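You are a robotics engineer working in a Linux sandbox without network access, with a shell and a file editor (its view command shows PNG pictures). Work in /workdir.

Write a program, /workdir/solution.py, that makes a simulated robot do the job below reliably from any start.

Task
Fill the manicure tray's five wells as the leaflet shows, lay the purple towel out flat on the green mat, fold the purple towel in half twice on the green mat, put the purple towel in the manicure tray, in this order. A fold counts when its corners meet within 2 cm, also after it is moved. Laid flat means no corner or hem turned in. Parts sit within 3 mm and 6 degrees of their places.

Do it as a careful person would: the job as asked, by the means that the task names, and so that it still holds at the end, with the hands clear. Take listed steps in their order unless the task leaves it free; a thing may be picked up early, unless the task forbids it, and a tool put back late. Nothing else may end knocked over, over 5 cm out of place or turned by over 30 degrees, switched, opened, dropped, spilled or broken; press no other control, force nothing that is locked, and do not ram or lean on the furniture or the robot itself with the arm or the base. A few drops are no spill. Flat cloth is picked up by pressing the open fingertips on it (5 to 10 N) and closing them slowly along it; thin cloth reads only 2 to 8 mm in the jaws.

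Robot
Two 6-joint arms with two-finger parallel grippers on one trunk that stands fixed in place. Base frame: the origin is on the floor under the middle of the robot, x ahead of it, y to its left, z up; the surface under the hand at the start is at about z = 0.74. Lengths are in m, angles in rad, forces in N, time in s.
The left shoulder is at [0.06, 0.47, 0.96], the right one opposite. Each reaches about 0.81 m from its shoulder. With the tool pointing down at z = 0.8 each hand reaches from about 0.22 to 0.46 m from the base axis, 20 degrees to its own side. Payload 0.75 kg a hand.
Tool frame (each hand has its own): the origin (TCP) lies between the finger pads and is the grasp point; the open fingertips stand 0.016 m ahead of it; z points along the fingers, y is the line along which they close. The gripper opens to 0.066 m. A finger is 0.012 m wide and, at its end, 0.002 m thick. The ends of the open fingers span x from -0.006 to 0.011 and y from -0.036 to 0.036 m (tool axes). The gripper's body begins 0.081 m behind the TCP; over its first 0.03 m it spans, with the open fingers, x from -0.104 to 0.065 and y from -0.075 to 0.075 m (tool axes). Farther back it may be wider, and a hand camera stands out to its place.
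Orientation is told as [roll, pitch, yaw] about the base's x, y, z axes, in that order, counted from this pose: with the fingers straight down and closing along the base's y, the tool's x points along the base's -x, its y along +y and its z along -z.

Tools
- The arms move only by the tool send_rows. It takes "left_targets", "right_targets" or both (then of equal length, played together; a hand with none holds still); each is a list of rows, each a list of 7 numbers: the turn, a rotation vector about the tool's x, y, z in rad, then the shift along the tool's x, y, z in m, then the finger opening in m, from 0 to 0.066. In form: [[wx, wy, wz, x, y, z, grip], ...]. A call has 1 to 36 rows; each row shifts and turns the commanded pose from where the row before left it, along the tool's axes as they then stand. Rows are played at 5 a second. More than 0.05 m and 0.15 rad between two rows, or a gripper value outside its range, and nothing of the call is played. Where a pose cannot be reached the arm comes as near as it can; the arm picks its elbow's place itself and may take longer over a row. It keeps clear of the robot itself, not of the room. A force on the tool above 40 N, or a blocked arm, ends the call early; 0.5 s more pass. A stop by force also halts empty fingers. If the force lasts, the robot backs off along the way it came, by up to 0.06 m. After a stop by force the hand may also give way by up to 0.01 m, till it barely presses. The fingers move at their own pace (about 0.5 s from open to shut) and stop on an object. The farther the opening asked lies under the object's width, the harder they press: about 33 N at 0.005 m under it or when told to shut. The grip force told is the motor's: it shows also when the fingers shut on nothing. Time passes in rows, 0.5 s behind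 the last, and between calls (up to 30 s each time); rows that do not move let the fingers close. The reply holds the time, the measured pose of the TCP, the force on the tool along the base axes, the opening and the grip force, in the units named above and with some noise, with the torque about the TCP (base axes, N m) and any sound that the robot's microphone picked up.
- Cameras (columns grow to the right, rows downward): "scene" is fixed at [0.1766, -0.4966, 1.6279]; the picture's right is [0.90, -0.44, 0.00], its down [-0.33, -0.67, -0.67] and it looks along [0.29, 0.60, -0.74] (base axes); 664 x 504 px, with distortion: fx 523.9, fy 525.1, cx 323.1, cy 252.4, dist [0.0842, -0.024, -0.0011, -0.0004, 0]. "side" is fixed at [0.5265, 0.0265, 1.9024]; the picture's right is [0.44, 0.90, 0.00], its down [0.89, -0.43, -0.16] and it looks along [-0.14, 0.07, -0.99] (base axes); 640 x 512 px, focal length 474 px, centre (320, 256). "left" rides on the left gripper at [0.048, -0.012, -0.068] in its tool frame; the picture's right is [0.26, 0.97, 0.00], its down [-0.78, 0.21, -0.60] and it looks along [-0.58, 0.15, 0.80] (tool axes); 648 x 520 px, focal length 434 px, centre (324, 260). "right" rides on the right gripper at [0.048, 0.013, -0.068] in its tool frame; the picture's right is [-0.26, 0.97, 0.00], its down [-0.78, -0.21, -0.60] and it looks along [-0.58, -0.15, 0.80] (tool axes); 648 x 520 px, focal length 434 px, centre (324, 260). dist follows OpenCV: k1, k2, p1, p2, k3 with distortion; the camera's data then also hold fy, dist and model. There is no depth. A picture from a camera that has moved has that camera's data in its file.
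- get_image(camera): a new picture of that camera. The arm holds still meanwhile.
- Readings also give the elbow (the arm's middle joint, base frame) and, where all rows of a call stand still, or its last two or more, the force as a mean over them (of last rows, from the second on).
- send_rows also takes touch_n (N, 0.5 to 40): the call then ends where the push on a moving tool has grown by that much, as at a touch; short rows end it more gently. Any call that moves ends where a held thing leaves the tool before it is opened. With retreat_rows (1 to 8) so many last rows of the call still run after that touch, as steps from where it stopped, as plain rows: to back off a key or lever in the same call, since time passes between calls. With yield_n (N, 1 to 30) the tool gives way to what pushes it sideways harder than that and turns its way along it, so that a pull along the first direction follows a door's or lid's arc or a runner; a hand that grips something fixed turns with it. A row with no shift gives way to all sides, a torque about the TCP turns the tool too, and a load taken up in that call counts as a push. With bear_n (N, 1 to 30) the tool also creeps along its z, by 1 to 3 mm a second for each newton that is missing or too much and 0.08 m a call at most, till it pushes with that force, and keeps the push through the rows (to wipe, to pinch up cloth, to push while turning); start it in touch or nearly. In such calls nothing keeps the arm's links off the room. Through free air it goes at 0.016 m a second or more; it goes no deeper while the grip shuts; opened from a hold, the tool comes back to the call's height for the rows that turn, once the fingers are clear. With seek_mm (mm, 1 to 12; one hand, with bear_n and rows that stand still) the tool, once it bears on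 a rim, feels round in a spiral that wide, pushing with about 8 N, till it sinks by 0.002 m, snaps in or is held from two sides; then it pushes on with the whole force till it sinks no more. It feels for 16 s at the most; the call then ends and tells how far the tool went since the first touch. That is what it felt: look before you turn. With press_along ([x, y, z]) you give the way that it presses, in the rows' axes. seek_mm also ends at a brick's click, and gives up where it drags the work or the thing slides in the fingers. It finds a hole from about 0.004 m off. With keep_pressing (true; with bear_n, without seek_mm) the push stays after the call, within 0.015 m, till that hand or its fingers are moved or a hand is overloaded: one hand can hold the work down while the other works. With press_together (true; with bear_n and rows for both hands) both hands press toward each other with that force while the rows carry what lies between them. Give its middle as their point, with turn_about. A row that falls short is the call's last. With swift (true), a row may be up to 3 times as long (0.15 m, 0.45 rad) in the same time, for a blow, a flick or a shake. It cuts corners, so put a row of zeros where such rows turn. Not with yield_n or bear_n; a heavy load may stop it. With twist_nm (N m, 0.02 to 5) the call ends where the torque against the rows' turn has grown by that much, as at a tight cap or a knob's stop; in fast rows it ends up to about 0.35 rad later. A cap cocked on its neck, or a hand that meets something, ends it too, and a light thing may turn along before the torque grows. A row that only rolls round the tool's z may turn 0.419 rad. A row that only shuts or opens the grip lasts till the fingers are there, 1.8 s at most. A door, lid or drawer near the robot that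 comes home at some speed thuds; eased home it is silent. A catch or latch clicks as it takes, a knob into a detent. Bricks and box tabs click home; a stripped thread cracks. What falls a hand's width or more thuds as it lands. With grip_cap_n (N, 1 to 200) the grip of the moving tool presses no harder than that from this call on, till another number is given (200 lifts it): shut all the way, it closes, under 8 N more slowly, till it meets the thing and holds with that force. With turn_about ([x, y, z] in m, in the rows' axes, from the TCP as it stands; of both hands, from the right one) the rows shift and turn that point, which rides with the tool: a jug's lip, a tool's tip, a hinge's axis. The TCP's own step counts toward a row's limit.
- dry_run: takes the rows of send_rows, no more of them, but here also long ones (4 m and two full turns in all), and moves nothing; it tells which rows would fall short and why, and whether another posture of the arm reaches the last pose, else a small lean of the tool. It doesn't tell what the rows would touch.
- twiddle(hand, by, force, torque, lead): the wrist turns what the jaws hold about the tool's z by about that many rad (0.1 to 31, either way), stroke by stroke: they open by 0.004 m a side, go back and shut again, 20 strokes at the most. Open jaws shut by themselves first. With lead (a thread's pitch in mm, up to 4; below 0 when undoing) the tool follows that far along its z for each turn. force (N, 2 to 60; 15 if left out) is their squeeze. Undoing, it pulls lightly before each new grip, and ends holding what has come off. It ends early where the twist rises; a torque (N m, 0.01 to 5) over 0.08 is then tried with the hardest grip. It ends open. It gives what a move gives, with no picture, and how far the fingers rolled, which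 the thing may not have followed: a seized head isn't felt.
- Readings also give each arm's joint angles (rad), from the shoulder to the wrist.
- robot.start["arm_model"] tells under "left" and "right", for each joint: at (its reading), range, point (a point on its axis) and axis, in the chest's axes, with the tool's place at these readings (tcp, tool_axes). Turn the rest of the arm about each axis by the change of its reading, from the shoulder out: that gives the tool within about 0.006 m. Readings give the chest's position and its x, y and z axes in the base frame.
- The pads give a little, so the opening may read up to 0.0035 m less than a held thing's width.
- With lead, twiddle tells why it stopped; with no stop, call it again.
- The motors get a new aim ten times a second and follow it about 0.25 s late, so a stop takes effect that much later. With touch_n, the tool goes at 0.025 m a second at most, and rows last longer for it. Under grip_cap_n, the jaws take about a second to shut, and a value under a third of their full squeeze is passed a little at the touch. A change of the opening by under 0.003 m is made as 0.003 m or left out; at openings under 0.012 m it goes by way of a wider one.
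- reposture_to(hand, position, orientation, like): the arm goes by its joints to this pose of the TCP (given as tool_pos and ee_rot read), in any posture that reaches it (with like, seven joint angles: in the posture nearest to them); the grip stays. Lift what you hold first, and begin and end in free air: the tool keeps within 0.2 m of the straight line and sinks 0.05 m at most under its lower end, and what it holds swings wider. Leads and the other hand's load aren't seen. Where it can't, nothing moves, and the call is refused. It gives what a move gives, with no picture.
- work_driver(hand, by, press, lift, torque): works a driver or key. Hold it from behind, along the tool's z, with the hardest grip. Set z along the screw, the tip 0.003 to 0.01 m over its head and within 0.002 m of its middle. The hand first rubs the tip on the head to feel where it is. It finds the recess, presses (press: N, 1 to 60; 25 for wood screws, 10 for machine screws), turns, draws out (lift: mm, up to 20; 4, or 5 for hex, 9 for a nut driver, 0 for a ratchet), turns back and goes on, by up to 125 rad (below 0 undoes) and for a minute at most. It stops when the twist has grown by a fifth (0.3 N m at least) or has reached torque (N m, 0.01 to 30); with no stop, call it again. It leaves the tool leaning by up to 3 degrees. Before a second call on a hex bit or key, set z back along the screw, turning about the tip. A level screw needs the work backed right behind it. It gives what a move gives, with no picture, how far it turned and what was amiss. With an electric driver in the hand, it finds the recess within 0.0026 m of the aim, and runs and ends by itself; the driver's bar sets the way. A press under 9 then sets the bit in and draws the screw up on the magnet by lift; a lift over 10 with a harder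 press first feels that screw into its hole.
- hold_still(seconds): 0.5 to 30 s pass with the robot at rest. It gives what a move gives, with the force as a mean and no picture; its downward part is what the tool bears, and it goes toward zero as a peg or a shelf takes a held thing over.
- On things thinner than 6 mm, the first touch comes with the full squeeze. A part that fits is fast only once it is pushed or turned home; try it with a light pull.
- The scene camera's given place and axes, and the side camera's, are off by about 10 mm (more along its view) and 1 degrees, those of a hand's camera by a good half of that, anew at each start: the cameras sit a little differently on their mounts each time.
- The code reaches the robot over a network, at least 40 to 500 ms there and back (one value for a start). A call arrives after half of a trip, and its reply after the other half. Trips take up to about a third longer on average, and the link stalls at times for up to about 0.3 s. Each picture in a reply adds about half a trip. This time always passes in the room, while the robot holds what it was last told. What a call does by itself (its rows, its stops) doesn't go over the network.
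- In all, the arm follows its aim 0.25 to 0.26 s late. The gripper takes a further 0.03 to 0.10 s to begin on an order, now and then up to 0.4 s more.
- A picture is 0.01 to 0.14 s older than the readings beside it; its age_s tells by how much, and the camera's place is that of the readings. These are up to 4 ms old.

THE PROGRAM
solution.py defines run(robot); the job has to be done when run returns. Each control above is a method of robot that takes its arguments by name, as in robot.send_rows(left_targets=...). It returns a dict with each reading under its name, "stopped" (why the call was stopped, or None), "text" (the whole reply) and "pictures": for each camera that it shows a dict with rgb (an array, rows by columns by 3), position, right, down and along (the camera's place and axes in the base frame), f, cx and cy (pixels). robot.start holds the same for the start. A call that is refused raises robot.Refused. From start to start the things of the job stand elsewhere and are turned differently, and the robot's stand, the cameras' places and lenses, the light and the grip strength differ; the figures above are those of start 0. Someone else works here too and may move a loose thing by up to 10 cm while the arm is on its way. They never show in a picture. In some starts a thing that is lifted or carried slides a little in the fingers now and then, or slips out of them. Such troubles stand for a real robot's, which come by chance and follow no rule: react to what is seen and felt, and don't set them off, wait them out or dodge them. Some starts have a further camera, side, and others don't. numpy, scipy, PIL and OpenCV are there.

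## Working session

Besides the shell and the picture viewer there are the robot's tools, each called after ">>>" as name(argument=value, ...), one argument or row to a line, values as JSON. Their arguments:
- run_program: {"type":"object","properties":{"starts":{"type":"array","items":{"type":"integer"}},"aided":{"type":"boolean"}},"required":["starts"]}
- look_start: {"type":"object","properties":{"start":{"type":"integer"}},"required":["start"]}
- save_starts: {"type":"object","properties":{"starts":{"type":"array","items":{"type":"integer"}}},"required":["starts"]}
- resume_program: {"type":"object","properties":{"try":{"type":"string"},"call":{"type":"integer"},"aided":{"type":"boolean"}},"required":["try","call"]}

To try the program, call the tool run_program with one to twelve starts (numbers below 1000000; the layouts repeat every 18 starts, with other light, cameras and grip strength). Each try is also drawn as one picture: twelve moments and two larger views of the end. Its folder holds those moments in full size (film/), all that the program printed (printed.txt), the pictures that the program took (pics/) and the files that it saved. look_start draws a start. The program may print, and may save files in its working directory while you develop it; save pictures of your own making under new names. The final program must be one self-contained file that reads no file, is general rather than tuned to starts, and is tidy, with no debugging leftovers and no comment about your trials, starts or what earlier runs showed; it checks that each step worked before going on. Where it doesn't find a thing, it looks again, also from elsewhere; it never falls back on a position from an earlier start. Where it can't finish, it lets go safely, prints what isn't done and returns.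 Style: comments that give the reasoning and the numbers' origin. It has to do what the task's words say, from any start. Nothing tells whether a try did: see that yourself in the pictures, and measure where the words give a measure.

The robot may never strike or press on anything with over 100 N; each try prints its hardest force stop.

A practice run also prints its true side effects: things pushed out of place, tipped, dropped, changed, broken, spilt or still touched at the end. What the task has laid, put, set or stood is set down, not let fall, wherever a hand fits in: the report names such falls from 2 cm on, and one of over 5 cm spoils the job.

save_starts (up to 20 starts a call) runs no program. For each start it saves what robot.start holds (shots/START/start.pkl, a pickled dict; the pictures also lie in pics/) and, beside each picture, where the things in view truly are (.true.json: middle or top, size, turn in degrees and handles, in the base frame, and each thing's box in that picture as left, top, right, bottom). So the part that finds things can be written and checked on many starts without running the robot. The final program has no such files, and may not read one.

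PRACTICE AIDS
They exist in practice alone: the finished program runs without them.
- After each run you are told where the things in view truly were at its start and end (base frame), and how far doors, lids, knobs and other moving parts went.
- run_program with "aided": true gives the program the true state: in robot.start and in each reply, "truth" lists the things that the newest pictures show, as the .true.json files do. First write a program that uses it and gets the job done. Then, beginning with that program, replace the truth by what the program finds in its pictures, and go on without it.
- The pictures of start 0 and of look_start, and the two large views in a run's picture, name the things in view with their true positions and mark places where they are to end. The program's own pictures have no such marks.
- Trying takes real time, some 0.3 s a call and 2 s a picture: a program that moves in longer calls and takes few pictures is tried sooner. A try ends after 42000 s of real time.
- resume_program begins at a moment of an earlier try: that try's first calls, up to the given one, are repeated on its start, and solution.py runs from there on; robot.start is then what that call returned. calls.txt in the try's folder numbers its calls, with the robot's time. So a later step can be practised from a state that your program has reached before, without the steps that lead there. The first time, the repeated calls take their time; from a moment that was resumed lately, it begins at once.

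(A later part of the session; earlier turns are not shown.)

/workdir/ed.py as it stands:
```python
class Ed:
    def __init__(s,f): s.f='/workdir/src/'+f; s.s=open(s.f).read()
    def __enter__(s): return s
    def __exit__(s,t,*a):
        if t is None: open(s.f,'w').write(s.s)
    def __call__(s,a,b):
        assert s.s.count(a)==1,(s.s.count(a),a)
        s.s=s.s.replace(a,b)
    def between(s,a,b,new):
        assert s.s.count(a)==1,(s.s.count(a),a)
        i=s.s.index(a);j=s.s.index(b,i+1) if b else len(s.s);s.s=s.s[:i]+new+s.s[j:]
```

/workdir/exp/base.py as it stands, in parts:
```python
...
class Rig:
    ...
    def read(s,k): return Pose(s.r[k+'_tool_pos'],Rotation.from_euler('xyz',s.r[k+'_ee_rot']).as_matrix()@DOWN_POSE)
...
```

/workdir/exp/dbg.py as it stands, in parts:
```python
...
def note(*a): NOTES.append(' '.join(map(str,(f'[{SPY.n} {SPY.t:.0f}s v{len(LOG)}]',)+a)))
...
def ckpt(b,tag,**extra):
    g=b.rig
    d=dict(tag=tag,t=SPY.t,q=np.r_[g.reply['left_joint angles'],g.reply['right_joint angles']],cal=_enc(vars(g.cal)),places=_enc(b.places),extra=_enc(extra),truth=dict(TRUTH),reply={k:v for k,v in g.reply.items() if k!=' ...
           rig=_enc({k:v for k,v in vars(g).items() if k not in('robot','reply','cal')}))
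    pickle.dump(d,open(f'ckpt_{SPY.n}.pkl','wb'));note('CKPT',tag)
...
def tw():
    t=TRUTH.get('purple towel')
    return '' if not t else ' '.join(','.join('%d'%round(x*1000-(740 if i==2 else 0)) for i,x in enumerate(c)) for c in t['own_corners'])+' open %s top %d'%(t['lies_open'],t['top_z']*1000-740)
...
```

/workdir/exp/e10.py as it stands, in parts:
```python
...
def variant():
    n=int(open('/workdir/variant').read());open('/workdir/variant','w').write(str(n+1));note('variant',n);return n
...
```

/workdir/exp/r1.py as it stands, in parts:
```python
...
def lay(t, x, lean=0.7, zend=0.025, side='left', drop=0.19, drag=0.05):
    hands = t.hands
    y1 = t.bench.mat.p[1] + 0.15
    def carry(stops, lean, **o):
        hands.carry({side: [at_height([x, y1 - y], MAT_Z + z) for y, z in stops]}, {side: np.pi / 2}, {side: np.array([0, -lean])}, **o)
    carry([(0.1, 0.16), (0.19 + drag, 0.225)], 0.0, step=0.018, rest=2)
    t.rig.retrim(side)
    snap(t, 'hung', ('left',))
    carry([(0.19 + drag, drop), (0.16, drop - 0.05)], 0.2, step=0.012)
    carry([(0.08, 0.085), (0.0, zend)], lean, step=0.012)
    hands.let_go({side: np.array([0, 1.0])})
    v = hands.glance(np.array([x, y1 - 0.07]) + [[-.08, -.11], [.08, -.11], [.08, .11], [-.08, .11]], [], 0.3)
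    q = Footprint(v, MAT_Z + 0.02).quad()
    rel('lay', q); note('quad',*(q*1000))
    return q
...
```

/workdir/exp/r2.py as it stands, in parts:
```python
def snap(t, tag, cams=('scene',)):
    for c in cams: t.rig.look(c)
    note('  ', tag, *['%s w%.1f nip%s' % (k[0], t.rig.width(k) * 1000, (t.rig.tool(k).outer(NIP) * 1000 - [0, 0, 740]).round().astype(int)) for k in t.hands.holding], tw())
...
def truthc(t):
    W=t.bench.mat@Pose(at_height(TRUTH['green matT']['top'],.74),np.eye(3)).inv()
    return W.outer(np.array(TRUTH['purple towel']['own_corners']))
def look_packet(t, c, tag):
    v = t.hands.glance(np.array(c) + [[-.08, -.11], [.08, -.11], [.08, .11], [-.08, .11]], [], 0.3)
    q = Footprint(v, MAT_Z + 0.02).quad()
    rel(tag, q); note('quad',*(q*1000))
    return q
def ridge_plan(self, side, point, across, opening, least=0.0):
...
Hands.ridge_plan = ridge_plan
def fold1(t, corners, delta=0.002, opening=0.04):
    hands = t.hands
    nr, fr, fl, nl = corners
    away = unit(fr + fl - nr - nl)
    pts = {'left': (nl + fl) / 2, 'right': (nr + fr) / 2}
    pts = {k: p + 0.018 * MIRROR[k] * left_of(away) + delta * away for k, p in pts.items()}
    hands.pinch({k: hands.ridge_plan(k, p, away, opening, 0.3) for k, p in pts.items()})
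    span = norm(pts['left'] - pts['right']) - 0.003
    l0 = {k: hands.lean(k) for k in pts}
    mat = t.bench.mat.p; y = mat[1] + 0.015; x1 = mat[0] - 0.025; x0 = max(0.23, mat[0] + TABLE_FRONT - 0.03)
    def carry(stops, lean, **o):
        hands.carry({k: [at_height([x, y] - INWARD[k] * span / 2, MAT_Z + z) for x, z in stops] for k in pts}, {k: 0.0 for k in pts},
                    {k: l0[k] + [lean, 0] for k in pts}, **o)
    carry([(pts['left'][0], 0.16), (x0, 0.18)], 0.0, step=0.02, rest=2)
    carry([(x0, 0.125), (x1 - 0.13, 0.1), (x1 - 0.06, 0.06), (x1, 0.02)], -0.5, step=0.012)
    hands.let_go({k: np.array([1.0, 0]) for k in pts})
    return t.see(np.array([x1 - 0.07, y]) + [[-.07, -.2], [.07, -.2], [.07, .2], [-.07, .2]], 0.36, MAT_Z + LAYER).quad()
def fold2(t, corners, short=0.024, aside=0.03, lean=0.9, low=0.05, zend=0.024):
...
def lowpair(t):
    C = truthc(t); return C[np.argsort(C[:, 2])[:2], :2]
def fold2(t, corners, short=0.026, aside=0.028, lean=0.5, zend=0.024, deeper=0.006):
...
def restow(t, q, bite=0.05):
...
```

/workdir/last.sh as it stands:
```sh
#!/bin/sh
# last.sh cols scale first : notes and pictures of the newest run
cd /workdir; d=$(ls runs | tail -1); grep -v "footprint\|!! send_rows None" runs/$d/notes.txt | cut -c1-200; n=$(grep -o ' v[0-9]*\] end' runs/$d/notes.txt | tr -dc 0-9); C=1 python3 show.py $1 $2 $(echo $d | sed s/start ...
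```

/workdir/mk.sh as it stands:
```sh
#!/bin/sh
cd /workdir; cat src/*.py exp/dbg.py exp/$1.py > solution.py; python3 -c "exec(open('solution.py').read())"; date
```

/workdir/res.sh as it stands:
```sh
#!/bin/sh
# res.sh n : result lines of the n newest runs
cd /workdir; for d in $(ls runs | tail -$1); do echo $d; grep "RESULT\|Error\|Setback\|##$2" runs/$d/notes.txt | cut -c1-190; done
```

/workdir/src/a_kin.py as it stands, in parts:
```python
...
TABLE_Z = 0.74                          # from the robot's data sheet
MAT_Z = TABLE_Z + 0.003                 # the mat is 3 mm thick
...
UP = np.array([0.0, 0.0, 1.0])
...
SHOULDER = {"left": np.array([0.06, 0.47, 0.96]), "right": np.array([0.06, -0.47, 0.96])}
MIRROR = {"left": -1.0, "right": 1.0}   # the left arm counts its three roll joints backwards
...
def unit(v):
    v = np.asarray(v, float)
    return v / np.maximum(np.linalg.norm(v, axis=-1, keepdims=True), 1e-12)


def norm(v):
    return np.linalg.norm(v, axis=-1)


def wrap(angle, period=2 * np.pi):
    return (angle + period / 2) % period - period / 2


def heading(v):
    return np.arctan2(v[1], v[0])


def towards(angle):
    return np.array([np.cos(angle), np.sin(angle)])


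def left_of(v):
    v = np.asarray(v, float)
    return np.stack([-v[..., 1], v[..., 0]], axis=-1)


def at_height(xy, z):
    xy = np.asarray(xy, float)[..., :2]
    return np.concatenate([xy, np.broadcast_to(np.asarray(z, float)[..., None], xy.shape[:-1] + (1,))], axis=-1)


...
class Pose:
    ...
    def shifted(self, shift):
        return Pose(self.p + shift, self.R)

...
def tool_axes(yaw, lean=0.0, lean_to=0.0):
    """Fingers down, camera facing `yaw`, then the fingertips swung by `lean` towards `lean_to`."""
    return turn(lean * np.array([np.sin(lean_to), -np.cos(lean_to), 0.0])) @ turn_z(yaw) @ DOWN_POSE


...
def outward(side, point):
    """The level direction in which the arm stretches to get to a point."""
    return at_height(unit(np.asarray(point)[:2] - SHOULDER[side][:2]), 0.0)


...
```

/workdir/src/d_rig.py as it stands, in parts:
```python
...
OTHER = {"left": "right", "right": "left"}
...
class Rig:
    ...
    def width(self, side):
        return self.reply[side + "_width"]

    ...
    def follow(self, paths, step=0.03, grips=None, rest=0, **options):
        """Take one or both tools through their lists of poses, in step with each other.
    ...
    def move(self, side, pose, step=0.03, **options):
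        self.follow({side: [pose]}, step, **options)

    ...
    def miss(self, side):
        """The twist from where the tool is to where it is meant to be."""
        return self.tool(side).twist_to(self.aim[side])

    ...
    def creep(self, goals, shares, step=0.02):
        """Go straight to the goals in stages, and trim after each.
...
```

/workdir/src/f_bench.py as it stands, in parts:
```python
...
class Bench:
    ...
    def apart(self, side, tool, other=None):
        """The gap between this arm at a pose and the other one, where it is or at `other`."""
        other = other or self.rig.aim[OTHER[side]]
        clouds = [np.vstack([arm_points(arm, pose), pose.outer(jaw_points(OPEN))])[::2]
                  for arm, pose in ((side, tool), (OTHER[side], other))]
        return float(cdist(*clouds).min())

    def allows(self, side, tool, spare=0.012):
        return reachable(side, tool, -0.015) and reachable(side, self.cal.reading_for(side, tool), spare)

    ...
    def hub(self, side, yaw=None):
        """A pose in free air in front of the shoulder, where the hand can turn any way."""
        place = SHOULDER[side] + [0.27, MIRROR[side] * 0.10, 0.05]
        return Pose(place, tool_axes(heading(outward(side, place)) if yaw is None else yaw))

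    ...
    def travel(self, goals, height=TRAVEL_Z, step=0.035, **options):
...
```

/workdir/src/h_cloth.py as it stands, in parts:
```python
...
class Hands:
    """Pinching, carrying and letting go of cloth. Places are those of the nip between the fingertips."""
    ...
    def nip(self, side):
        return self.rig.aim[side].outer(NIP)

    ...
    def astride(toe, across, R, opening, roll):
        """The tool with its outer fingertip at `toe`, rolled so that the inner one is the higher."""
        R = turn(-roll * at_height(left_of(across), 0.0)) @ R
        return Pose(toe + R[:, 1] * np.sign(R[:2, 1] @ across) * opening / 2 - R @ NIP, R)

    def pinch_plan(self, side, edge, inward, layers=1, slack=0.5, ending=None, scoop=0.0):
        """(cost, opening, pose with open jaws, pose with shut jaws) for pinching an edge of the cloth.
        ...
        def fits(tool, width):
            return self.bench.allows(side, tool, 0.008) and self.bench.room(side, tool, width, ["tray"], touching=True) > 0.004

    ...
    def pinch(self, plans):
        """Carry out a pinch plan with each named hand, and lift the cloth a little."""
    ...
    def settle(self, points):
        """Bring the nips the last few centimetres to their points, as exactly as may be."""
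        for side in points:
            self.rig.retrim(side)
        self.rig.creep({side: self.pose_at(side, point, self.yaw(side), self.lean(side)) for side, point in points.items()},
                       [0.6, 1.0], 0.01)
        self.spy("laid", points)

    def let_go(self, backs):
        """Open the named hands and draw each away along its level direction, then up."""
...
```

>>> resume_program(
  try="026_start5",
  call=398,
  aided=true,
)

```text
start 5: the program ran to its end; ended at 726 s after 52 calls; force stops 0; side effects: none; picture: runs/029_start5/film.png
truly, at the start (base frame, m): manicure tray middle [0.559, 0.52, 0.751], turned -3.0 degrees; red polish bottle middle [0.359, 0.629, 0.775], turned 39.0 degrees; remover bottle middle [0.343, 0.471, 0.789], turned -26.0 degrees; cuticle cream jar middle [0.32, 0.401, 0.76], turned 110.0 degrees; pink polish bottle middle [0.371, -0.231, 0.775], turned -52.0 degrees; nail buffer block middle [0.407, -0.166, 0.785], turned -103.0 degrees; purple towel middle [0.572, -0.206, 0.761], its own corners [[0.533, -0.09, 0.76], [0.516, -0.24, 0.743], [0.626, -0.323, 0.743], [0.591, -0.155, 0.783]], 26% lying open; green mat top [0.511, 0.12, 0.743], turned 90.0 degrees; manicure tray top [0.528, 0.521, 0.746], turned 87.0 degrees
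truly, at the end (base frame, m): manicure tray middle [0.557, 0.519, 0.751], turned -2.0 degrees; red polish bottle middle [0.658, 0.458, 0.783], turned -94.0 degrees; remover bottle middle [0.665, 0.614, 0.797], turned -93.0 degrees; cuticle cream jar middle [0.661, 0.512, 0.768], turned -13.0 degrees; pink polish bottle middle [0.656, 0.411, 0.783], turned -93.0 degrees; nail buffer block middle [0.663, 0.565, 0.793], turned -90.0 degrees; purple towel middle [0.41, 0.239, 0.755], its own corners [[0.343, 0.329, 0.747], [0.343, 0.329, 0.769], [0.347, 0.349, 0.757], [0.339, 0.33, 0.753]], 27% lying open; green mat top [0.511, 0.12, 0.743], turned 90.0 degrees; manicure tray top [0.526, 0.521, 0.746], turned 88.0 degrees
[52 726s v20] end real 205 cpu 5 MB 216
```

>>> resume_program(
  try="026_start5",
  call=398,
  aided=true,
)

```text
start 5: the program ran to its end; ended at 729 s after 51 calls; force stops 0; side effects: none; picture: runs/030_start5/film.png
truly, at the start (base frame, m): manicure tray middle [0.559, 0.52, 0.751], turned -3.0 degrees; red polish bottle middle [0.359, 0.629, 0.775], turned 39.0 degrees; remover bottle middle [0.343, 0.471, 0.789], turned -26.0 degrees; cuticle cream jar middle [0.32, 0.401, 0.76], turned 110.0 degrees; pink polish bottle middle [0.371, -0.231, 0.775], turned -52.0 degrees; nail buffer block middle [0.407, -0.166, 0.785], turned -103.0 degrees; purple towel middle [0.572, -0.206, 0.761], its own corners [[0.533, -0.09, 0.76], [0.516, -0.24, 0.743], [0.626, -0.323, 0.743], [0.591, -0.155, 0.783]], 26% lying open; green mat top [0.511, 0.12, 0.743], turned 90.0 degrees; manicure tray top [0.528, 0.521, 0.746], turned 87.0 degrees
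truly, at the end (base frame, m): manicure tray middle [0.557, 0.519, 0.751], turned -2.0 degrees; red polish bottle middle [0.658, 0.458, 0.783], turned -94.0 degrees; remover bottle middle [0.665, 0.614, 0.797], turned -93.0 degrees; cuticle cream jar middle [0.661, 0.512, 0.768], turned -13.0 degrees; pink polish bottle middle [0.656, 0.411, 0.783], turned -93.0 degrees; nail buffer block middle [0.663, 0.565, 0.793], turned -90.0 degrees; purple towel middle [0.406, 0.286, 0.755], its own corners [[0.345, 0.376, 0.743], [0.349, 0.386, 0.763], [0.354, 0.405, 0.748], [0.328, 0.376, 0.744]], 28% lying open; green mat top [0.511, 0.12, 0.743], turned 90.0 degrees; manicure tray top [0.526, 0.521, 0.746], turned 88.0 degrees; white round bead middle [0.506, -0.49, 0.753], turned -90.0 degrees; purple round bead middle [0.456, -0.54, 0.753], turned -90.0 degrees; black round bead middle [0.506, -0.54, 0.753], turned -90.0 degrees; gold flat bead middle [0.556, -0.49, 0.75], turned -90.0 degrees; red round bead middle [0.556, -0.54, 0.753], turned -90.0 degrees; charm pin middle [0.526, -0.64, 0.813], turned -90.0 degrees
[51 729s v17] end real 228 cpu 4 MB 203
```

```bash
cd /workdir && ./res.sh 2 "\| top l\| laid\|tug"
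```

```text
029_start5
[10 658s v3]    tug up l w5.6 nip[360 301  35] 343,305,44 347,-65,10 346,-67,18 347,301,61 open 0.49 top 61
[15 665s v6]    tugged l w4.5 nip[369 306  19] 351,311,23 346,-64,10 345,-66,18 353,321,40 open 0.5 top 40
[18 666s v8]    tugged l w4.5 nip[369 313  19] 351,318,23 341,-57,10 340,-59,18 353,329,40 open 0.5 top 40
[21 667s v10]    tugged l w4.5 nip[370 321  19] 352,325,22 337,-49,10 336,-51,18 354,336,40 open 0.5 top 40
[33 688s v16] RESULT tug 352,335,13 337,-49,10 336,-52,18 347,342,21 open 0.5 top 22
[42 709s v17]    top l w5.9 nip[399 173 163] 345,328,11 384,161,169 378,173,184 340,328,17 open 0.28 top 192
[46 715s v18]    laid l w5.9 nip[368 300  27] miss[-1  1  1] 343,329,12 354,290,37 347,307,47 339,330,18 open 0.25 top 53
[52 726s v20] RESULT fold2 spread 21 [ 0 -5  7] [ 0 -5 29] [ 4 15 17] [-4 -4 13] turn -2
030_start5
[10 657s v3]    tug up l w4.6 nip[362 318  36] 341,326,56 335,-35,10 334,-37,18 348,322,72 open 0.49 top 72
[16 670s v6]    tugged l w4.5 nip[370 309  26] 395,325,38 325,-19,10 324,-20,18 385,336,52 open 0.42 top 59
[19 672s v8]    tugged l w4.5 nip[365 308  21] 391,322,34 324,-17,10 323,-19,18 382,333,48 open 0.41 top 53
[22 674s v10]    tugged l w4.5 nip[364 310  20] 391,321,35 323,-15,10 322,-16,18 382,333,49 open 0.4 top 53
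[33 692s v14] RESULT tug 362,387,3 316,0,10 314,-2,17 343,390,3 open 0.5 top 26
[42 715s v15]    top l w6.1 nip[386 213 166] 351,378,3 366,204,173 363,210,186 334,378,3 open 0.27 top 193
[46 721s v16]    laid l w6.0 nip[368 350  28] miss[-1 -1 -1] 345,376,4 348,344,37 344,357,47 328,376,5 open 0.25 top 52
[51 729s v17] RESULT fold2 spread 39 [  2 -10   3] [ 5  1 23] [ 8 20  8] [-15 -11   4] turn -6
```

```bash
cd /workdir && grep -n "^FINGER\|^TIP\|^JOINT_\|^HAND\|^RESERVE" -A3 src/*.py | cut -c1-170 | head -40; cat >> exp/r2.py <<'EOF'
def scoop(t, side, edge, inward, layers=2, bite=0.04, margin=0.01, roll=0.7, turn_at=0.02, pics=('left',)):
    hands, rig, bench = t.hands, t.rig, t.bench
    pin = edge + bite * inward; opening = bite + margin; thick = 0.004 * (layers - 1)
    bearing = heading(outward(side, pin))
    yaw = bearing + wrap(heading(inward) + np.pi / 2 - bearing, np.pi)
    def pose(R, width, r, ahead=0.0):
        return hands.astride(at_height(pin - inward * (width * np.cos(r) - ahead), MAT_Z), inward, R, width, r)
    for lean in np.arange(0, 0.8, 0.06) * np.sign(towards(yaw) @ outward(side, pin)[:2]):
        R = tool_axes(yaw, lean, yaw)
        if bench.allows(side, pose(R, opening, thick / opening), 0.012) and bench.allows(side, pose(R, .02, .2), 0.012): break
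    wide = pose(R, opening, thick / opening)
    bench.travel({OTHER[side]: bench.hub(OTHER[side])})
    bench.travel({side: wide.shifted(UP * 0.09)}, TABLE_Z + 0.16, grips={side: opening})
    rig.creep({side: wide.shifted(UP * 0.03)}, [0.5, 1.0])
    press = -UP * (0.001 + 0.025 * norm((wide.p - SHOULDER[side])[:2]) ** 2)
    def sn(tag):
        snap(t, tag + ' w%.1f miss%s F%s' % (rig.width(side) * 1000, rig.miss(side)[3:] * 1000, rig.reply[side + '_contact_force']), pics)
    rig.move(side, wide.shifted(press), 0.008); sn('down')
    for w in (0.035, turn_at):
        rig.follow({side: [pose(R, w, min(roll, thick / w)).shifted(press)]}, 0.002, grips={side: w}); sn('closing')
    rig.move(side, pose(R, turn_at, min(roll, thick / turn_at)).shifted(press * 0.3), 0.004)
    rig.move(side, pose(R, turn_at, roll, 0.005).shifted(press * 0.0), 0.008); sn('rolled')
    shut = pose(R, 0.0, roll, -0.005)
    rig.follow({side: [shut]}, 0.003, grips={side: 0.0}, rest=3, grip_cap_n=200); sn('shut')
    hands.holding[side] = wrap(hands.yaw(side) - heading(inward))
    rig.trim[side][:] = 0
    rig.move(side, shut.shifted(UP * 0.045), 0.012); sn('up')
def fold2L(t, corners, short=0.022, aside=0.024, lean=0.8, **k):
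    hands, side = t.hands, "left"
    nr, fr, fl, nl = corners
    along = unit(nl + fl - nr - fr); away = -left_of(along)
    scoop(t, side, nr + aside * along, away, **k)
    end = nl + short * away - aside * along; L = norm(end - hands.nip(side)[:2])
    def carry(stops, face, lean, **o):
        hands.carry({side: [at_height(end + dx * away - y * along, MAT_Z + z) for dx, y, z in stops]}, {side: heading(away) + face}, {side: lean * away}, **o)
        note('lean', hands.lean(side) * 57)
    carry([(0, L - 0.03, 0.1), (0, L - 0.1, 0.16)], 0.8, 1.2, step=0.015)
    carry([(0, L / 2, 0.185)], np.pi / 2, 1.3, step=0.015)
    snap(t, 'top', ('scene', 'left',))
    carry([(0, 0.1, 0.165)], 2.3, 1.2, step=0.015)
    end = lowpair(t).mean(0) + short * away - aside * along
    carry([(0, 0.04, 0.11), (0, 0.01, 0.06)], np.pi * .99, lean, step=0.012)
    snap(t, 'near', ('scene',))
    hands.settle({side: at_height(end, MAT_Z + 0.024)})
    hands.let_go({side: -away})
    return look_packet(t, end + 0.05 * away - 0.08 * along, 'fold2')
EOF
cat > exp/go.py <<'EOF'
n=variant()
q=fold2L(t,q);ckpt(b,'f3',q=q)
EOF
echo 0 > variant
```

```text
src/a_kin.py:17:TIP = 0.016                             # the fingertips stand this far ahead of the TCP
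src/a_kin.py-18-UP = np.array([0.0, 0.0, 1.0])
src/a_kin.py-19-DOWN_POSE = np.diag([-1.0, 1.0, -1.0])  # tool axes when ee_rot reads zero
src/a_kin.py-20-
--
src/a_kin.py:26:HAND = 0.1997
src/a_kin.py-27-# The elbow (straight at 0.2) and the wrist (straight at 0) are kept bent, off their singularities,
src/a_kin.py-28-# and the forearm is not rolled over.
src/a_kin.py:29:JOINT_LOW = np.array([-3.0, -1.78, 0.30, -1.8, 0.22, -3.0])
src/a_kin.py:30:JOINT_HIGH = np.array([3.0, 1.205, 3.05, 1.8, 2.17, 3.0])
src/a_kin.py:31:RESERVE = np.array([0, 0, 0, 0.6, 0.06, 0.1])   # planned poses leave this much more for corrections
src/a_kin.py-32-
src/a_kin.py-33-
src/a_kin.py-34-def unit(v):
--
src/c_calib.py:13:FINGER = np.array([[16, -1.8, 8.2, 0.1, 1.7], [-24, -14.1, 16.8, 3.2, 18.1], [-33, -18, 27, 4, 23],
src/c_calib.py-14-                   [-45, -24, 31, 5, 25], [-55, -24, 29, 5, 26], [-81, -22, 22, 5, 26]]) / 1000
src/c_calib.py:15:FINGER_MIDDLE = 0.003   # the fingertips' middle lies this far along the tool's x
src/c_calib.py-16-
src/c_calib.py-17-# One standard deviation of each thing that may be wrong with an arm's readings. Together they
src/c_calib.py-18-# give the few millimetres and 2 to 6 degrees that the data sheet names.
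--
src/d_rig.py:35:HAND_BOXES = (((-0.025, -0.075, -0.105), (0.025, 0.075, -0.081)), ((-0.035, -0.035, -0.235), (0.035, 0.035, -0.105)),
src/d_rig.py-36-              ((-0.106, -0.028, -0.148), (-0.05, 0.028, -0.103)), ((0.04, -0.025, -0.092), (0.066, 0.025, -0.068)))
src/d_rig.py:37:HAND_POINTS = np.vstack([box_points(low, high, 0.024) for low, high in HAND_BOXES])
src/d_rig.py:38:FINGER_POINTS = finger_points()
src/d_rig.py-39-
src/d_rig.py-40-
src/d_rig.py-41-def jaw_points(width):
```

>>> resume_program(
  try="026_start5",
  call=398,
  aided=true,
)

```text
start 5: the program ran to its end; ended at 691 s after 35 calls; force stops 0; side effects: none; picture: runs/031_start5/film.png
truly, at the start (base frame, m): manicure tray middle [0.559, 0.52, 0.751], turned -3.0 degrees; red polish bottle middle [0.359, 0.629, 0.775], turned 39.0 degrees; remover bottle middle [0.343, 0.471, 0.789], turned -26.0 degrees; cuticle cream jar middle [0.32, 0.401, 0.76], turned 110.0 degrees; pink polish bottle middle [0.371, -0.231, 0.775], turned -52.0 degrees; nail buffer block middle [0.407, -0.166, 0.785], turned -103.0 degrees; purple towel middle [0.572, -0.206, 0.761], its own corners [[0.533, -0.09, 0.76], [0.516, -0.24, 0.743], [0.626, -0.323, 0.743], [0.591, -0.155, 0.783]], 26% lying open; green mat top [0.511, 0.12, 0.743], turned 90.0 degrees; manicure tray top [0.528, 0.521, 0.746], turned 87.0 degrees
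truly, at the end (base frame, m): manicure tray middle [0.557, 0.519, 0.751], turned -2.0 degrees; red polish bottle middle [0.658, 0.458, 0.783], turned -94.0 degrees; remover bottle middle [0.665, 0.614, 0.797], turned -93.0 degrees; cuticle cream jar middle [0.661, 0.512, 0.768], turned -13.0 degrees; pink polish bottle middle [0.656, 0.411, 0.783], turned -93.0 degrees; nail buffer block middle [0.663, 0.565, 0.793], turned -90.0 degrees; purple towel middle [0.384, 0.226, 0.757], its own corners [[0.343, 0.322, 0.746], [0.309, 0.306, 0.752], [0.3, 0.318, 0.745], [0.34, 0.318, 0.751]], 28% lying open; green mat top [0.511, 0.12, 0.743], turned 90.0 degrees; manicure tray top [0.526, 0.521, 0.746], turned 88.0 degrees
[35 691s v14] end real 147 cpu 3 MB 181
```

```bash
cd /workdir && ./last.sh 4 0.6 2
```

```text
[0 0s v0] restored f2 641.6 641.8 0.0
[2 0s v2] quad [345.6 -68. ] [492.4 -64.6] [492.7 326. ] [345.7 325.8]
[2 0s v2] variant 0
[8 656s v3]    down w51.1 miss[  0.   -0.6 -10.1] F[-6.2, 12.6, 16.2] 349,328,9 351,-67,11 351,-69,19 345,324,13 open 0.49 top 19
[10 657s v4]    closing w35.4 miss[  0.1   2.  -10.4] F[-10.2, 17.3, 15.9] 347,326,9 353,-69,10 354,-72,18 344,322,13 open 0.5 top 22
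[12 660s v5]    closing w20.8 miss[ -0.2   4.6 -10.4] F[0.7, -2.8, 10.6] 343,320,9 363,-69,9 364,-72,20 340,316,13 open 0.5 top 26
[15 663s v6]    rolled w17.5 miss[ 6.7  3.  -0.1] F[-1.6, -5.8, 4.4] 343,320,9 365,-66,6 358,-70,28 340,316,13 open 0.5 top 29
[17 665s v7]    shut w8.5 miss[ 0.2  0.3 -3.4] F[-2.4, 3.1, 8.1] 343,320,9 368,-56,5 364,-66,29 340,316,13 open 0.5 top 29
[19 667s v8]    up w7.8 miss[ 3.7 -5.3 26.5] F[4.8, -13.0, -7.6] l w7.8 nip[377 -38  21] 343,320,9 368,-54,15 361,-60,44 340,316,13 open 0.49 top 44
[20 670s v8] lean [54.7 -0. ]
[21 672s v8] lean [44.5 -0. ]
[23 672s v10]    top l w6.0 nip[366 128 174] 343,321,9 382,115,182 361,131,208 340,317,13 open 0.27 top 208
[24 675s v10] lean [41. -0.]
[25 678s v10] lean [18.2 -0. ]
[26 678s v11]    near l w5.9 nip[361 283  63] 343,321,9 375,303,64 351,298,92 340,317,13 open 0.23 top 92
[29 680s v12]    laid l w5.9 nip[361 295  26] miss[ 1 -1  1] 343,320,7 375,314,27 353,310,57 340,316,13 open 0.22 top 69
[30 682s v12]    open l w24.0 nip[361 295  26] miss[ 0 -1  1] 
[35 691s v14] RESULT fold2 spread 43 [19  8  6] [-13 -11  12] [-23   0   5] [17  4 11] turn -6
[35 691s v14] quad [327.9 121. ] [422.8 144.8] [482.1 309.1] [302.5 297.4]
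[35 691s v14] CKPT f3
[35 691s v14] end real 147 cpu 3 MB 181
```

View /workdir/v/m.png

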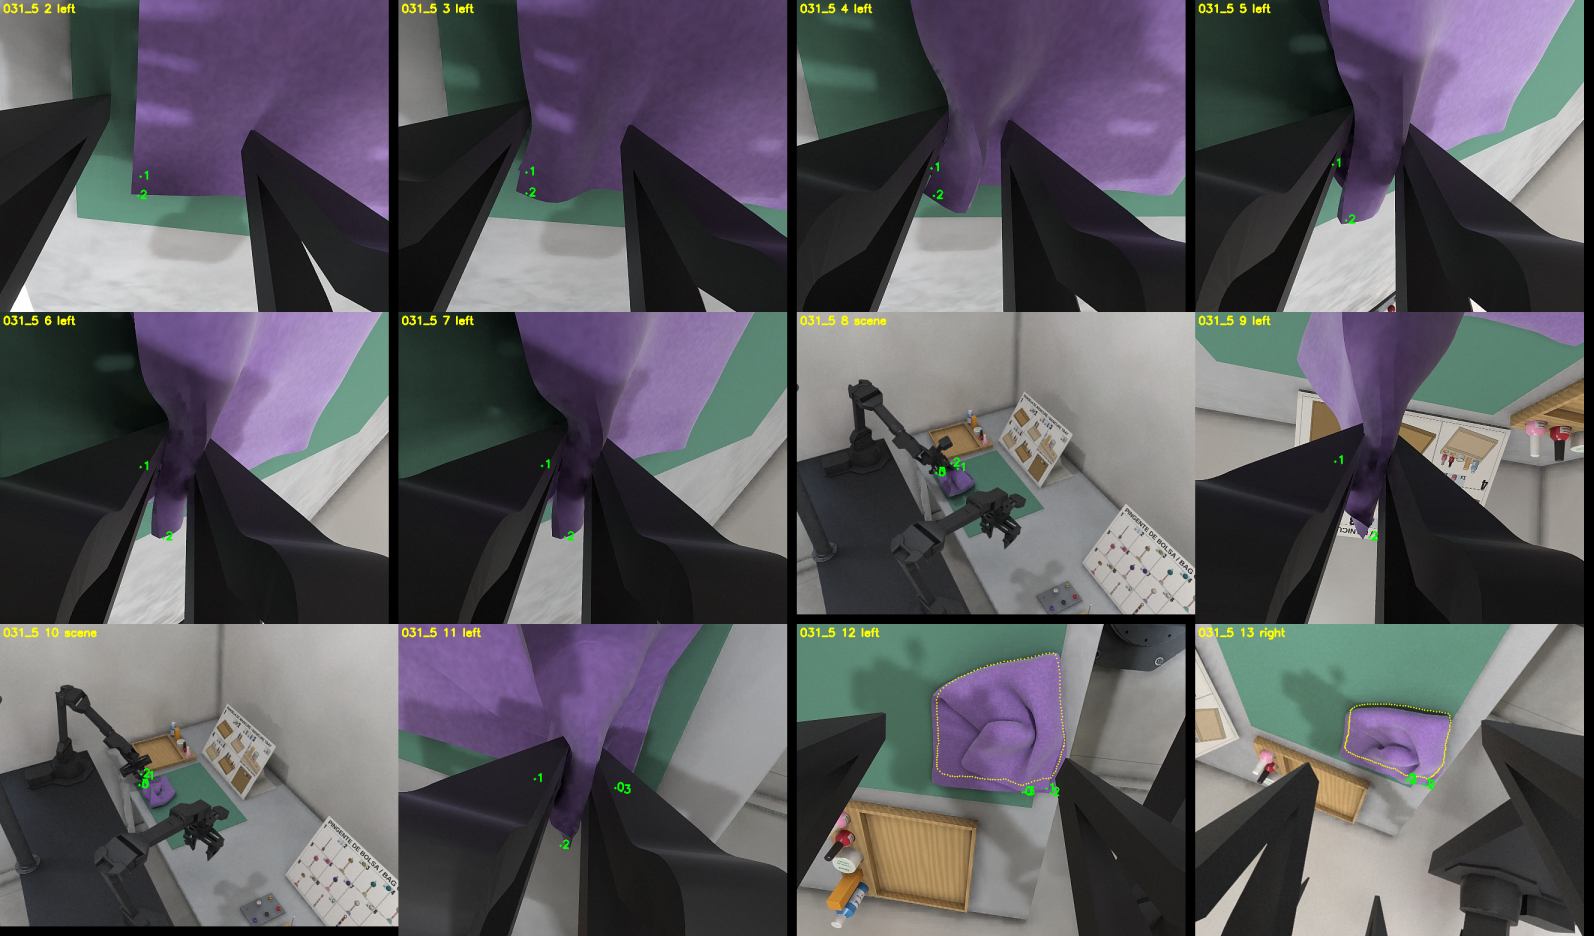

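```bash
cd /workdir && python3 - <<'EOF'
s=open('exp/r2.py').read()
s=s.replace("def fold1(t, corners, delta=0.002, opening=0.04):","def fold1(t, corners, delta=0.001, opening=0.04, psi=0.0, inside=0.018):")
s=s.replace("p + 0.018 * MIRROR[k] * left_of(away) + delta","p + inside * MIRROR[k] * left_of(away) + delta")
s=s.replace("hands.ridge_plan(k, p, away, opening, 0.3)","hands.ridge_plan(k, p, towards(heading(away) + psi), opening, 0.3)")
open('exp/r2.py','w').write(s)
EOF
cat > exp/go.py <<'EOF'
n=variant()
q=fold1(t,q,psi=0.4,inside=0.022,opening=0.044)
note('RESULT fold1',tw());ckpt(b,'f2',q=q)
q=fold2(t,q);ckpt(b,'f3',q=q)
EOF
echo 0 > variant
```

```text
(no output)
```

>>> resume_program(
  try="013_start5",
  call=370,
  aided=true,
)

```text
start 5: the program ran to its end; ended at 674 s after 44 calls; force stops 0; side effects: none; picture: runs/032_start5/film.png
truly, at the start (base frame, m): manicure tray middle [0.559, 0.52, 0.751], turned -3.0 degrees; red polish bottle middle [0.359, 0.629, 0.775], turned 39.0 degrees; remover bottle middle [0.343, 0.471, 0.789], turned -26.0 degrees; cuticle cream jar middle [0.32, 0.401, 0.76], turned 110.0 degrees; pink polish bottle middle [0.371, -0.231, 0.775], turned -52.0 degrees; nail buffer block middle [0.407, -0.166, 0.785], turned -103.0 degrees; purple towel middle [0.572, -0.206, 0.761], its own corners [[0.533, -0.09, 0.76], [0.516, -0.24, 0.743], [0.626, -0.323, 0.743], [0.591, -0.155, 0.783]], 26% lying open; green mat top [0.511, 0.12, 0.743], turned 90.0 degrees; manicure tray top [0.528, 0.521, 0.746], turned 87.0 degrees
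truly, at the end (base frame, m): manicure tray middle [0.557, 0.519, 0.751], turned -2.0 degrees; red polish bottle middle [0.658, 0.458, 0.783], turned -94.0 degrees; remover bottle middle [0.665, 0.614, 0.797], turned -93.0 degrees; cuticle cream jar middle [0.661, 0.512, 0.768], turned -13.0 degrees; pink polish bottle middle [0.656, 0.411, 0.783], turned -93.0 degrees; nail buffer block middle [0.663, 0.565, 0.793], turned -90.0 degrees; purple towel middle [0.405, 0.225, 0.757], its own corners [[0.342, 0.309, 0.746], [0.336, 0.316, 0.771], [0.34, 0.331, 0.754], [0.336, 0.312, 0.751]], 27% lying open; green mat top [0.511, 0.12, 0.743], turned 90.0 degrees; manicure tray top [0.526, 0.521, 0.746], turned 88.0 degrees
[44 674s v14] end real 196 cpu 7 MB 204
```

```bash
cd /workdir && ./last.sh 4 0.5 8 | tail -19
```

```text
[0 0s v0] restored lay1 577.8 578.4 0.0
[8 592s v6] quad [340. -84.] [634.  -79.4] [642.3 299.3] [359.6 311.6]
[8 592s v6] variant 0
[12 602s v6]    down l w42.2 nip[505 281   7] miss[ -3   2 -12] r w44.0 nip[491 -57   6] miss[ -3  -2 -13] 
[13 608s v6]    shut l w3.8 nip[506 280   7] miss[ -3   4 -12] r w7.2 nip[492 -54   6] miss[ -4  -5 -14] 
[14 610s v6]    up l w3.7 nip[492 284  30] miss[ 9 -1 17] r w3.6 nip[479 -65  19] miss[ 9  5 29] 
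[17 624s v6]    open l w21.6 nip[476 304  18] miss[7 0 6] r w21.5 nip[481 -38  17] miss[2 2 6] 
[25 636s v10] RESULT fold1 353,327,7 354,-67,11 351,-64,18 348,330,13 open 0.5 top 18
[25 636s v10] CKPT f2
[30 648s v10]    down l w52.9 nip[378 -51   7] miss[  0   0 -13] 
[31 652s v10]    shut l w6.7 nip[381 -37   9] miss[ -3  11 -17] 
[32 653s v10]    up l w6.4 nip[372 -19  22] miss[ 5 -5 25] 
[34 657s v11]    top l w6.3 nip[408 157 168] 342,309,7 395,147,178 404,165,211 337,312,13 open 0.27 top 211
[38 664s v12]    laid l w6.3 nip[366 285  27] miss[ 0 -1  0] 342,310,8 352,279,41 360,309,63 337,313,14 open 0.26 top 63
[39 665s v12]    open l w24.4 nip[365 285  27] miss[ 0 -1  0] 
[44 674s v14] RESULT fold2 spread 22 [ 3 -8  6] [-3 -1 31] [ 2 14 14] [-3 -5 11] turn 1
[44 674s v14] quad [337.4 125.5] [478.4 131.3] [476.6 316. ] [335.5 329.1]
[44 674s v14] CKPT f3
[44 674s v14] end real 196 cpu 7 MB 204
```

```bash
cd /workdir && python3 - <<'EOF'
s=open('exp/r2.py').read()
s=s.replace("psi=0.0, inside=0.018):","psi=0.0, inside=0.018, face=0.0):")
s=s.replace("for k in pts}, {k: 0.0 for k in pts},","for k in pts}, {k: face for k in pts},")
s=s.replace("    carry([(x0, 0.125),","    snap(t, 'hung', ('left',))\n    carry([(x0, 0.125),")
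open('exp/r2.py','w').write(s)
EOF
cat > exp/go.py <<'EOF'
n=variant()
q=fold1(t,q,psi=0.7,inside=0.03,opening=0.056,face=[0,.5][n])
note('RESULT fold1',tw());ckpt(b,'f2',q=q)
if n==0: q=fold2(t,q,short=.033);ckpt(b,'f3',q=q)
EOF
echo 0 > variant
```

```text
(no output)
```

>>> resume_program(
  try="013_start5",
  call=370,
  aided=true,
)

```text
start 5: the program ran to its end; ended at 592 s after 8 calls; force stops 0; side effects: none; picture: runs/033_start5/film.png
truly, at the start (base frame, m): manicure tray middle [0.559, 0.52, 0.751], turned -3.0 degrees; red polish bottle middle [0.359, 0.629, 0.775], turned 39.0 degrees; remover bottle middle [0.343, 0.471, 0.789], turned -26.0 degrees; cuticle cream jar middle [0.32, 0.401, 0.76], turned 110.0 degrees; pink polish bottle middle [0.371, -0.231, 0.775], turned -52.0 degrees; nail buffer block middle [0.407, -0.166, 0.785], turned -103.0 degrees; purple towel middle [0.572, -0.206, 0.761], its own corners [[0.533, -0.09, 0.76], [0.516, -0.24, 0.743], [0.626, -0.323, 0.743], [0.591, -0.155, 0.783]], 26% lying open; green mat top [0.511, 0.12, 0.743], turned 90.0 degrees; manicure tray top [0.528, 0.521, 0.746], turned 87.0 degrees
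truly, at the end (base frame, m): manicure tray middle [0.557, 0.519, 0.751], turned -2.0 degrees; red polish bottle middle [0.658, 0.458, 0.783], turned -94.0 degrees; remover bottle middle [0.665, 0.614, 0.797], turned -93.0 degrees; cuticle cream jar middle [0.661, 0.512, 0.768], turned -13.0 degrees; pink polish bottle middle [0.656, 0.411, 0.783], turned -93.0 degrees; nail buffer block middle [0.663, 0.565, 0.793], turned -90.0 degrees; purple towel middle [0.494, 0.113, 0.746], its own corners [[0.642, 0.308, 0.746], [0.634, -0.08, 0.755], [0.342, -0.085, 0.751], [0.36, 0.313, 0.746]], 98% lying open; green mat top [0.511, 0.12, 0.743], turned 90.0 degrees; manicure tray top [0.526, 0.521, 0.746], turned 88.0 degrees; white round bead middle [0.506, -0.49, 0.753], turned -90.0 degrees; purple round bead middle [0.456, -0.54, 0.753], turned -90.0 degrees; gold flat bead middle [0.556, -0.49, 0.75], turned -90.0 degrees; black round bead middle [0.506, -0.54, 0.753], turned -90.0 degrees
>
  File "<string>", line 33, in fold1
  File "solution.py", line 1927, in pinch
    raise Setback("that part of the towel is out of reach")
<run_path>.Setback: that part of the towel is out of reach

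[8 591s v6] end real 13 cpu 3 MB 200
```

>>> resume_program(
  try="013_start5",
  call=370,
  aided=true,
)

```text
start 5: the program ran to its end; ended at 592 s after 8 calls; force stops 0; side effects: none; picture: runs/034_start5/film.png
truly, at the start (base frame, m): manicure tray middle [0.559, 0.52, 0.751], turned -3.0 degrees; red polish bottle middle [0.359, 0.629, 0.775], turned 39.0 degrees; remover bottle middle [0.343, 0.471, 0.789], turned -26.0 degrees; cuticle cream jar middle [0.32, 0.401, 0.76], turned 110.0 degrees; pink polish bottle middle [0.371, -0.231, 0.775], turned -52.0 degrees; nail buffer block middle [0.407, -0.166, 0.785], turned -103.0 degrees; purple towel middle [0.572, -0.206, 0.761], its own corners [[0.533, -0.09, 0.76], [0.516, -0.24, 0.743], [0.626, -0.323, 0.743], [0.591, -0.155, 0.783]], 26% lying open; green mat top [0.511, 0.12, 0.743], turned 90.0 degrees; manicure tray top [0.528, 0.521, 0.746], turned 87.0 degrees
truly, at the end (base frame, m): manicure tray middle [0.557, 0.519, 0.751], turned -2.0 degrees; red polish bottle middle [0.658, 0.458, 0.783], turned -94.0 degrees; remover bottle middle [0.665, 0.614, 0.797], turned -93.0 degrees; cuticle cream jar middle [0.661, 0.512, 0.768], turned -13.0 degrees; pink polish bottle middle [0.656, 0.411, 0.783], turned -93.0 degrees; nail buffer block middle [0.663, 0.565, 0.793], turned -90.0 degrees; purple towel middle [0.494, 0.113, 0.746], its own corners [[0.642, 0.308, 0.746], [0.634, -0.08, 0.755], [0.342, -0.085, 0.751], [0.36, 0.313, 0.746]], 98% lying open; green mat top [0.511, 0.12, 0.743], turned 90.0 degrees; manicure tray top [0.526, 0.521, 0.746], turned 88.0 degrees; white round bead middle [0.506, -0.49, 0.753], turned -90.0 degrees; purple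 round bead middle [0.456, -0.54, 0.753], turned -90.0 degrees; gold flat bead middle [0.556, -0.49, 0.75], turned -90.0 degrees; black round bead middle [0.506, -0.54, 0.753], turned -90.0 degrees
>
  File "<string>", line 33, in fold1
  File "solution.py", line 1927, in pinch
    raise Setback("that part of the towel is out of reach")
<run_path>.Setback: that part of the towel is out of reach

[8 592s v6] end real 15 cpu 4 MB 198
```

```bash
cd /workdir && ./res.sh 2 "\| top l\| hung"; C=1 python3 show.py 3 0.6 033_5 6 7 8 13 034_5 6 7
```

```text
033_start5
    raise Setback("that part of the towel is out of reach")
<run_path>.Setback: that part of the towel is out of reach
034_start5
    raise Setback("that part of the towel is out of reach")
<run_path>.Setback: that part of the towel is out of reachTraceback (most recent call last):
  File "/workdir/show.py", line 26, in <module>
    ims.append(draw(V[i]));lab.append(f'{r} {i} {V.log[i]["cam"]}')
                    ~^^^
  File "/workdir/dev.py", line 34, in __getitem__
    e=L[i];p=dict(e['pic']);p['rgb']=cv2.imdecode(p['rgb'],1)
      ~^^^
IndexError: list index out of range
```

View /workdir/v/m.png

```text
The path /workdir/v/m.png does not exist. Please provide a valid path.
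```

```bash
cd /workdir && cat >> exp/r2.py <<'EOF'
def fold2(t, corners, short=0.028, aside=0.028, zend=0.024, deeper=0.003, draw=0.04):
    hands, side = t.hands, "left"
    nr, fr, fl, nl = corners
    along = unit(nl + fl - nr - fr); away = -left_of(along)
    C = truthc(t)[:, :2]; B = C[np.argsort(-C[:, 1])[:2]]
    edge = B.mean(0) + along * ((B - B.mean(0)) @ along).max()
    G = Hands.pinch_plan.__globals__; G['BITE'] += deeper + np.ptp(B @ along) / 2
    hands.pinch({side: hands.pinch_plan(side, edge + aside * away, -along, 2, slack=0.1)}); G['BITE'] = 0.03
    end = nr + aside * away + short * along; start = hands.nip(side)[:2]; L = norm(end - start)
    def carry(stops, lean, **o):
        hands.carry({side: [at_height(end + dx * away + y * along, MAT_Z + z) for dx, y, z in stops]}, {side: heading(-along)}, {side: lean * away}, **o)
    carry([(0.005, L - 0.03, 0.09), (0.03, L - 0.07, 0.15 + draw), (0.03, L / 2 + draw, 0.19), (0.03, 0.15 + draw, 0.175)], 0.1, step=0.015)
    snap(t, 'top', ('left',))
    end = lowpair(t).mean(0) + aside * away + short * along
    carry([(0.025, 0.06, 0.125), (0.015, 0.015, 0.065)], 0.3, step=0.012)
    hands.settle({side: at_height(end, MAT_Z + zend)}); note('lean', hands.lean(side) * 57)
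    hands.let_go({side: -along})
    return look_packet(t, end + 0.05 * away + 0.08 * along, 'fold2')
EOF
python3 - <<'EOF'
from ed import Ed
with Ed('h_cloth.py') as r:
    r("slack=0.5, ending=None, scoop=0.0):","slack=0.5, ending=None):")
    r("""                shut = self.astride(at_height(pin, level), across, R, 0.0, 1.5 * roll)
""","""                shut = self.astride(at_height(pin, level + 0.6 * roll * opening), across, R, 0.0, 1.5 * roll)
""")
    r("""                    # The more the hand rolls on as it shuts, the less the layers are bent and drawn apart.
                    scoops = (self.astride(at_height(pin, level), across, R, 0.0, more) for more in np.arange(scoop, 1.5 * roll, -0.05))
                    best = (cost, opening, wide, next((tool for tool in scoops if fits(tool, 0.015)), shut))
""","""                    best = (cost, opening, wide, shut)
""")
EOF
cat > exp/go.py <<'EOF'
n=variant()
q=fold1(t,q,psi=-0.5,inside=0.025,opening=0.048,face=[0,-.4][n])
note('RESULT fold1',tw());ckpt(b,'f2',q=q)
q=fold2(t,q);ckpt(b,'f3',q=q)
q=restow(t,q)
EOF
echo 0 > variant; ./mk.sh e10
```

```text
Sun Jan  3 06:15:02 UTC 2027
```

>>> resume_program(
  try="013_start5",
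  call=370,
  aided=true,
)

```text
start 5: the program ran to its end; ended at 722 s after 66 calls; force stops 0; side effects: none; picture: runs/035_start5/film.png
truly, at the start (base frame, m): manicure tray middle [0.559, 0.52, 0.751], turned -3.0 degrees; red polish bottle middle [0.359, 0.629, 0.775], turned 39.0 degrees; remover bottle middle [0.343, 0.471, 0.789], turned -26.0 degrees; cuticle cream jar middle [0.32, 0.401, 0.76], turned 110.0 degrees; pink polish bottle middle [0.371, -0.231, 0.775], turned -52.0 degrees; nail buffer block middle [0.407, -0.166, 0.785], turned -103.0 degrees; purple towel middle [0.572, -0.206, 0.761], its own corners [[0.533, -0.09, 0.76], [0.516, -0.24, 0.743], [0.626, -0.323, 0.743], [0.591, -0.155, 0.783]], 26% lying open; green mat top [0.511, 0.12, 0.743], turned 90.0 degrees; manicure tray top [0.528, 0.521, 0.746], turned 87.0 degrees
truly, at the end (base frame, m): manicure tray middle [0.557, 0.519, 0.751], turned -2.0 degrees; red polish bottle middle [0.658, 0.458, 0.783], turned -94.0 degrees; remover bottle middle [0.665, 0.614, 0.797], turned -93.0 degrees; cuticle cream jar middle [0.661, 0.512, 0.768], turned -13.0 degrees; pink polish bottle middle [0.656, 0.411, 0.783], turned -93.0 degrees; nail buffer block middle [0.663, 0.565, 0.793], turned -90.0 degrees; purple towel middle [0.422, 0.02, 0.757], its own corners [[0.368, -0.079, 0.762], [0.359, -0.065, 0.746], [0.363, -0.092, 0.748], [0.361, -0.079, 0.755]], 26% lying open; green mat top [0.511, 0.12, 0.743], turned 90.0 degrees; manicure tray top [0.526, 0.521, 0.746], turned 88.0 degrees
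[66 721s v20] end real 374 cpu 9 MB 203
```

>>> resume_program(
  try="013_start5",
  call=370,
  aided=true,
)

```text
start 5: the program ran to its end; ended at 721 s after 66 calls; force stops 0; side effects: none; picture: runs/036_start5/film.png
truly, at the start (base frame, m): manicure tray middle [0.559, 0.52, 0.751], turned -3.0 degrees; red polish bottle middle [0.359, 0.629, 0.775], turned 39.0 degrees; remover bottle middle [0.343, 0.471, 0.789], turned -26.0 degrees; cuticle cream jar middle [0.32, 0.401, 0.76], turned 110.0 degrees; pink polish bottle middle [0.371, -0.231, 0.775], turned -52.0 degrees; nail buffer block middle [0.407, -0.166, 0.785], turned -103.0 degrees; purple towel middle [0.572, -0.206, 0.761], its own corners [[0.533, -0.09, 0.76], [0.516, -0.24, 0.743], [0.626, -0.323, 0.743], [0.591, -0.155, 0.783]], 26% lying open; green mat top [0.511, 0.12, 0.743], turned 90.0 degrees; manicure tray top [0.528, 0.521, 0.746], turned 87.0 degrees
truly, at the end (base frame, m): manicure tray middle [0.557, 0.519, 0.751], turned -2.0 degrees; red polish bottle middle [0.658, 0.458, 0.783], turned -94.0 degrees; remover bottle middle [0.665, 0.614, 0.797], turned -93.0 degrees; cuticle cream jar middle [0.661, 0.512, 0.768], turned -13.0 degrees; pink polish bottle middle [0.656, 0.411, 0.783], turned -93.0 degrees; nail buffer block middle [0.663, 0.565, 0.793], turned -90.0 degrees; purple towel middle [0.424, 0.029, 0.758], its own corners [[0.369, -0.077, 0.761], [0.368, -0.051, 0.746], [0.365, -0.076, 0.747], [0.364, -0.074, 0.753]], 25% lying open; green mat top [0.511, 0.12, 0.743], turned 90.0 degrees; manicure tray top [0.526, 0.521, 0.746], turned 88.0 degrees
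[66 721s v20] end real 321 cpu 9 MB 204
```

```bash
cd /workdir && ./res.sh 2 "\| top l\| hung\| shut"; C=1 python3 show.py 3 0.6 035_5 6 13 18 036_5 6 13 18
```

```text
035_start5
[13 604s v6]    shut l w4.6 nip[508 280   7] miss[ -6   1 -12] r w4.8 nip[492 -51   6] miss[ -4  -6 -14] 
[16 611s v7]    hung l w4.3 nip[254 302 179] r w4.6 nip[254 -35 167] 280,337,51 279,-49,42 221,-75,62 261,312,50 open 0.13 top 190
[27 636s v11] RESULT fold1 356,334,9 363,-59,9 375,-85,12 351,308,13 open 0.51 top 24
[33 655s v11]    shut l w6.6 nip[386 290   8] miss[-5 -6 -7] 
[36 661s v12]    top l w6.0 nip[414 139 170] 402,142,190 358,-52,9 369,-78,12 395,134,192 open 0.32 top 192
[46 678s v15] RESULT fold2 spread 28 [ 6  1 22] [-8 13  8] [  1 -14  13] [ 1  1 16] turn 6
[52 696s v15]    shut l w8.1 nip[379 -48  12] miss[  6  15 -13] 
[56 702s v17]    hung l w7.8 nip[481 114 238] 493,112,269 476,118,244 495,100,260 491,108,265 open 0.12 top 268
[66 721s v20] RESULT stow spread 27 [ 5  0 22] [-3 14  6] [  0 -13   8] [-2  0 15] turn 2
036_start5
[13 604s v6]    shut l w4.5 nip[509 278   7] miss[ -7   1 -12] r w4.4 nip[494 -51   6] miss[ -5  -6 -14] 
[16 610s v7]    hung l w4.2 nip[253 301 179] r w4.2 nip[253 -34 167] 297,336,57 289,-53,43 198,-66,63 248,315,57 open 0.19 top 191
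[27 636s v11] RESULT fold1 361,330,8 371,-62,8 377,-82,16 352,312,11 open 0.52 top 20
[33 655s v11]    shut l w7.0 nip[389 289   7] miss[-4 -5 -7] 
[36 660s v12]    top l w6.9 nip[415 142 170] 401,145,177 366,-46,8 371,-66,16 393,142,195 open 0.3 top 195
[46 678s v15] RESULT fold2 spread 21 [ 5 -2 27] [-3 12  8] [ 0 -9 12] [-2 -2 17] turn 3
[52 696s v15]    shut l w8.3 nip[386 -36  12] miss[  5  14 -12] 
[56 702s v17]    hung l w7.9 nip[490 121 233] 510,115,269 487,124,240 501,112,244 495,118,250 open 0.12 top 268
[66 721s v20] RESULT stow spread 26 [ 2 -8 21] [ 2 18  6] [-2 -6  7] [-3 -4 13] turn 2
```

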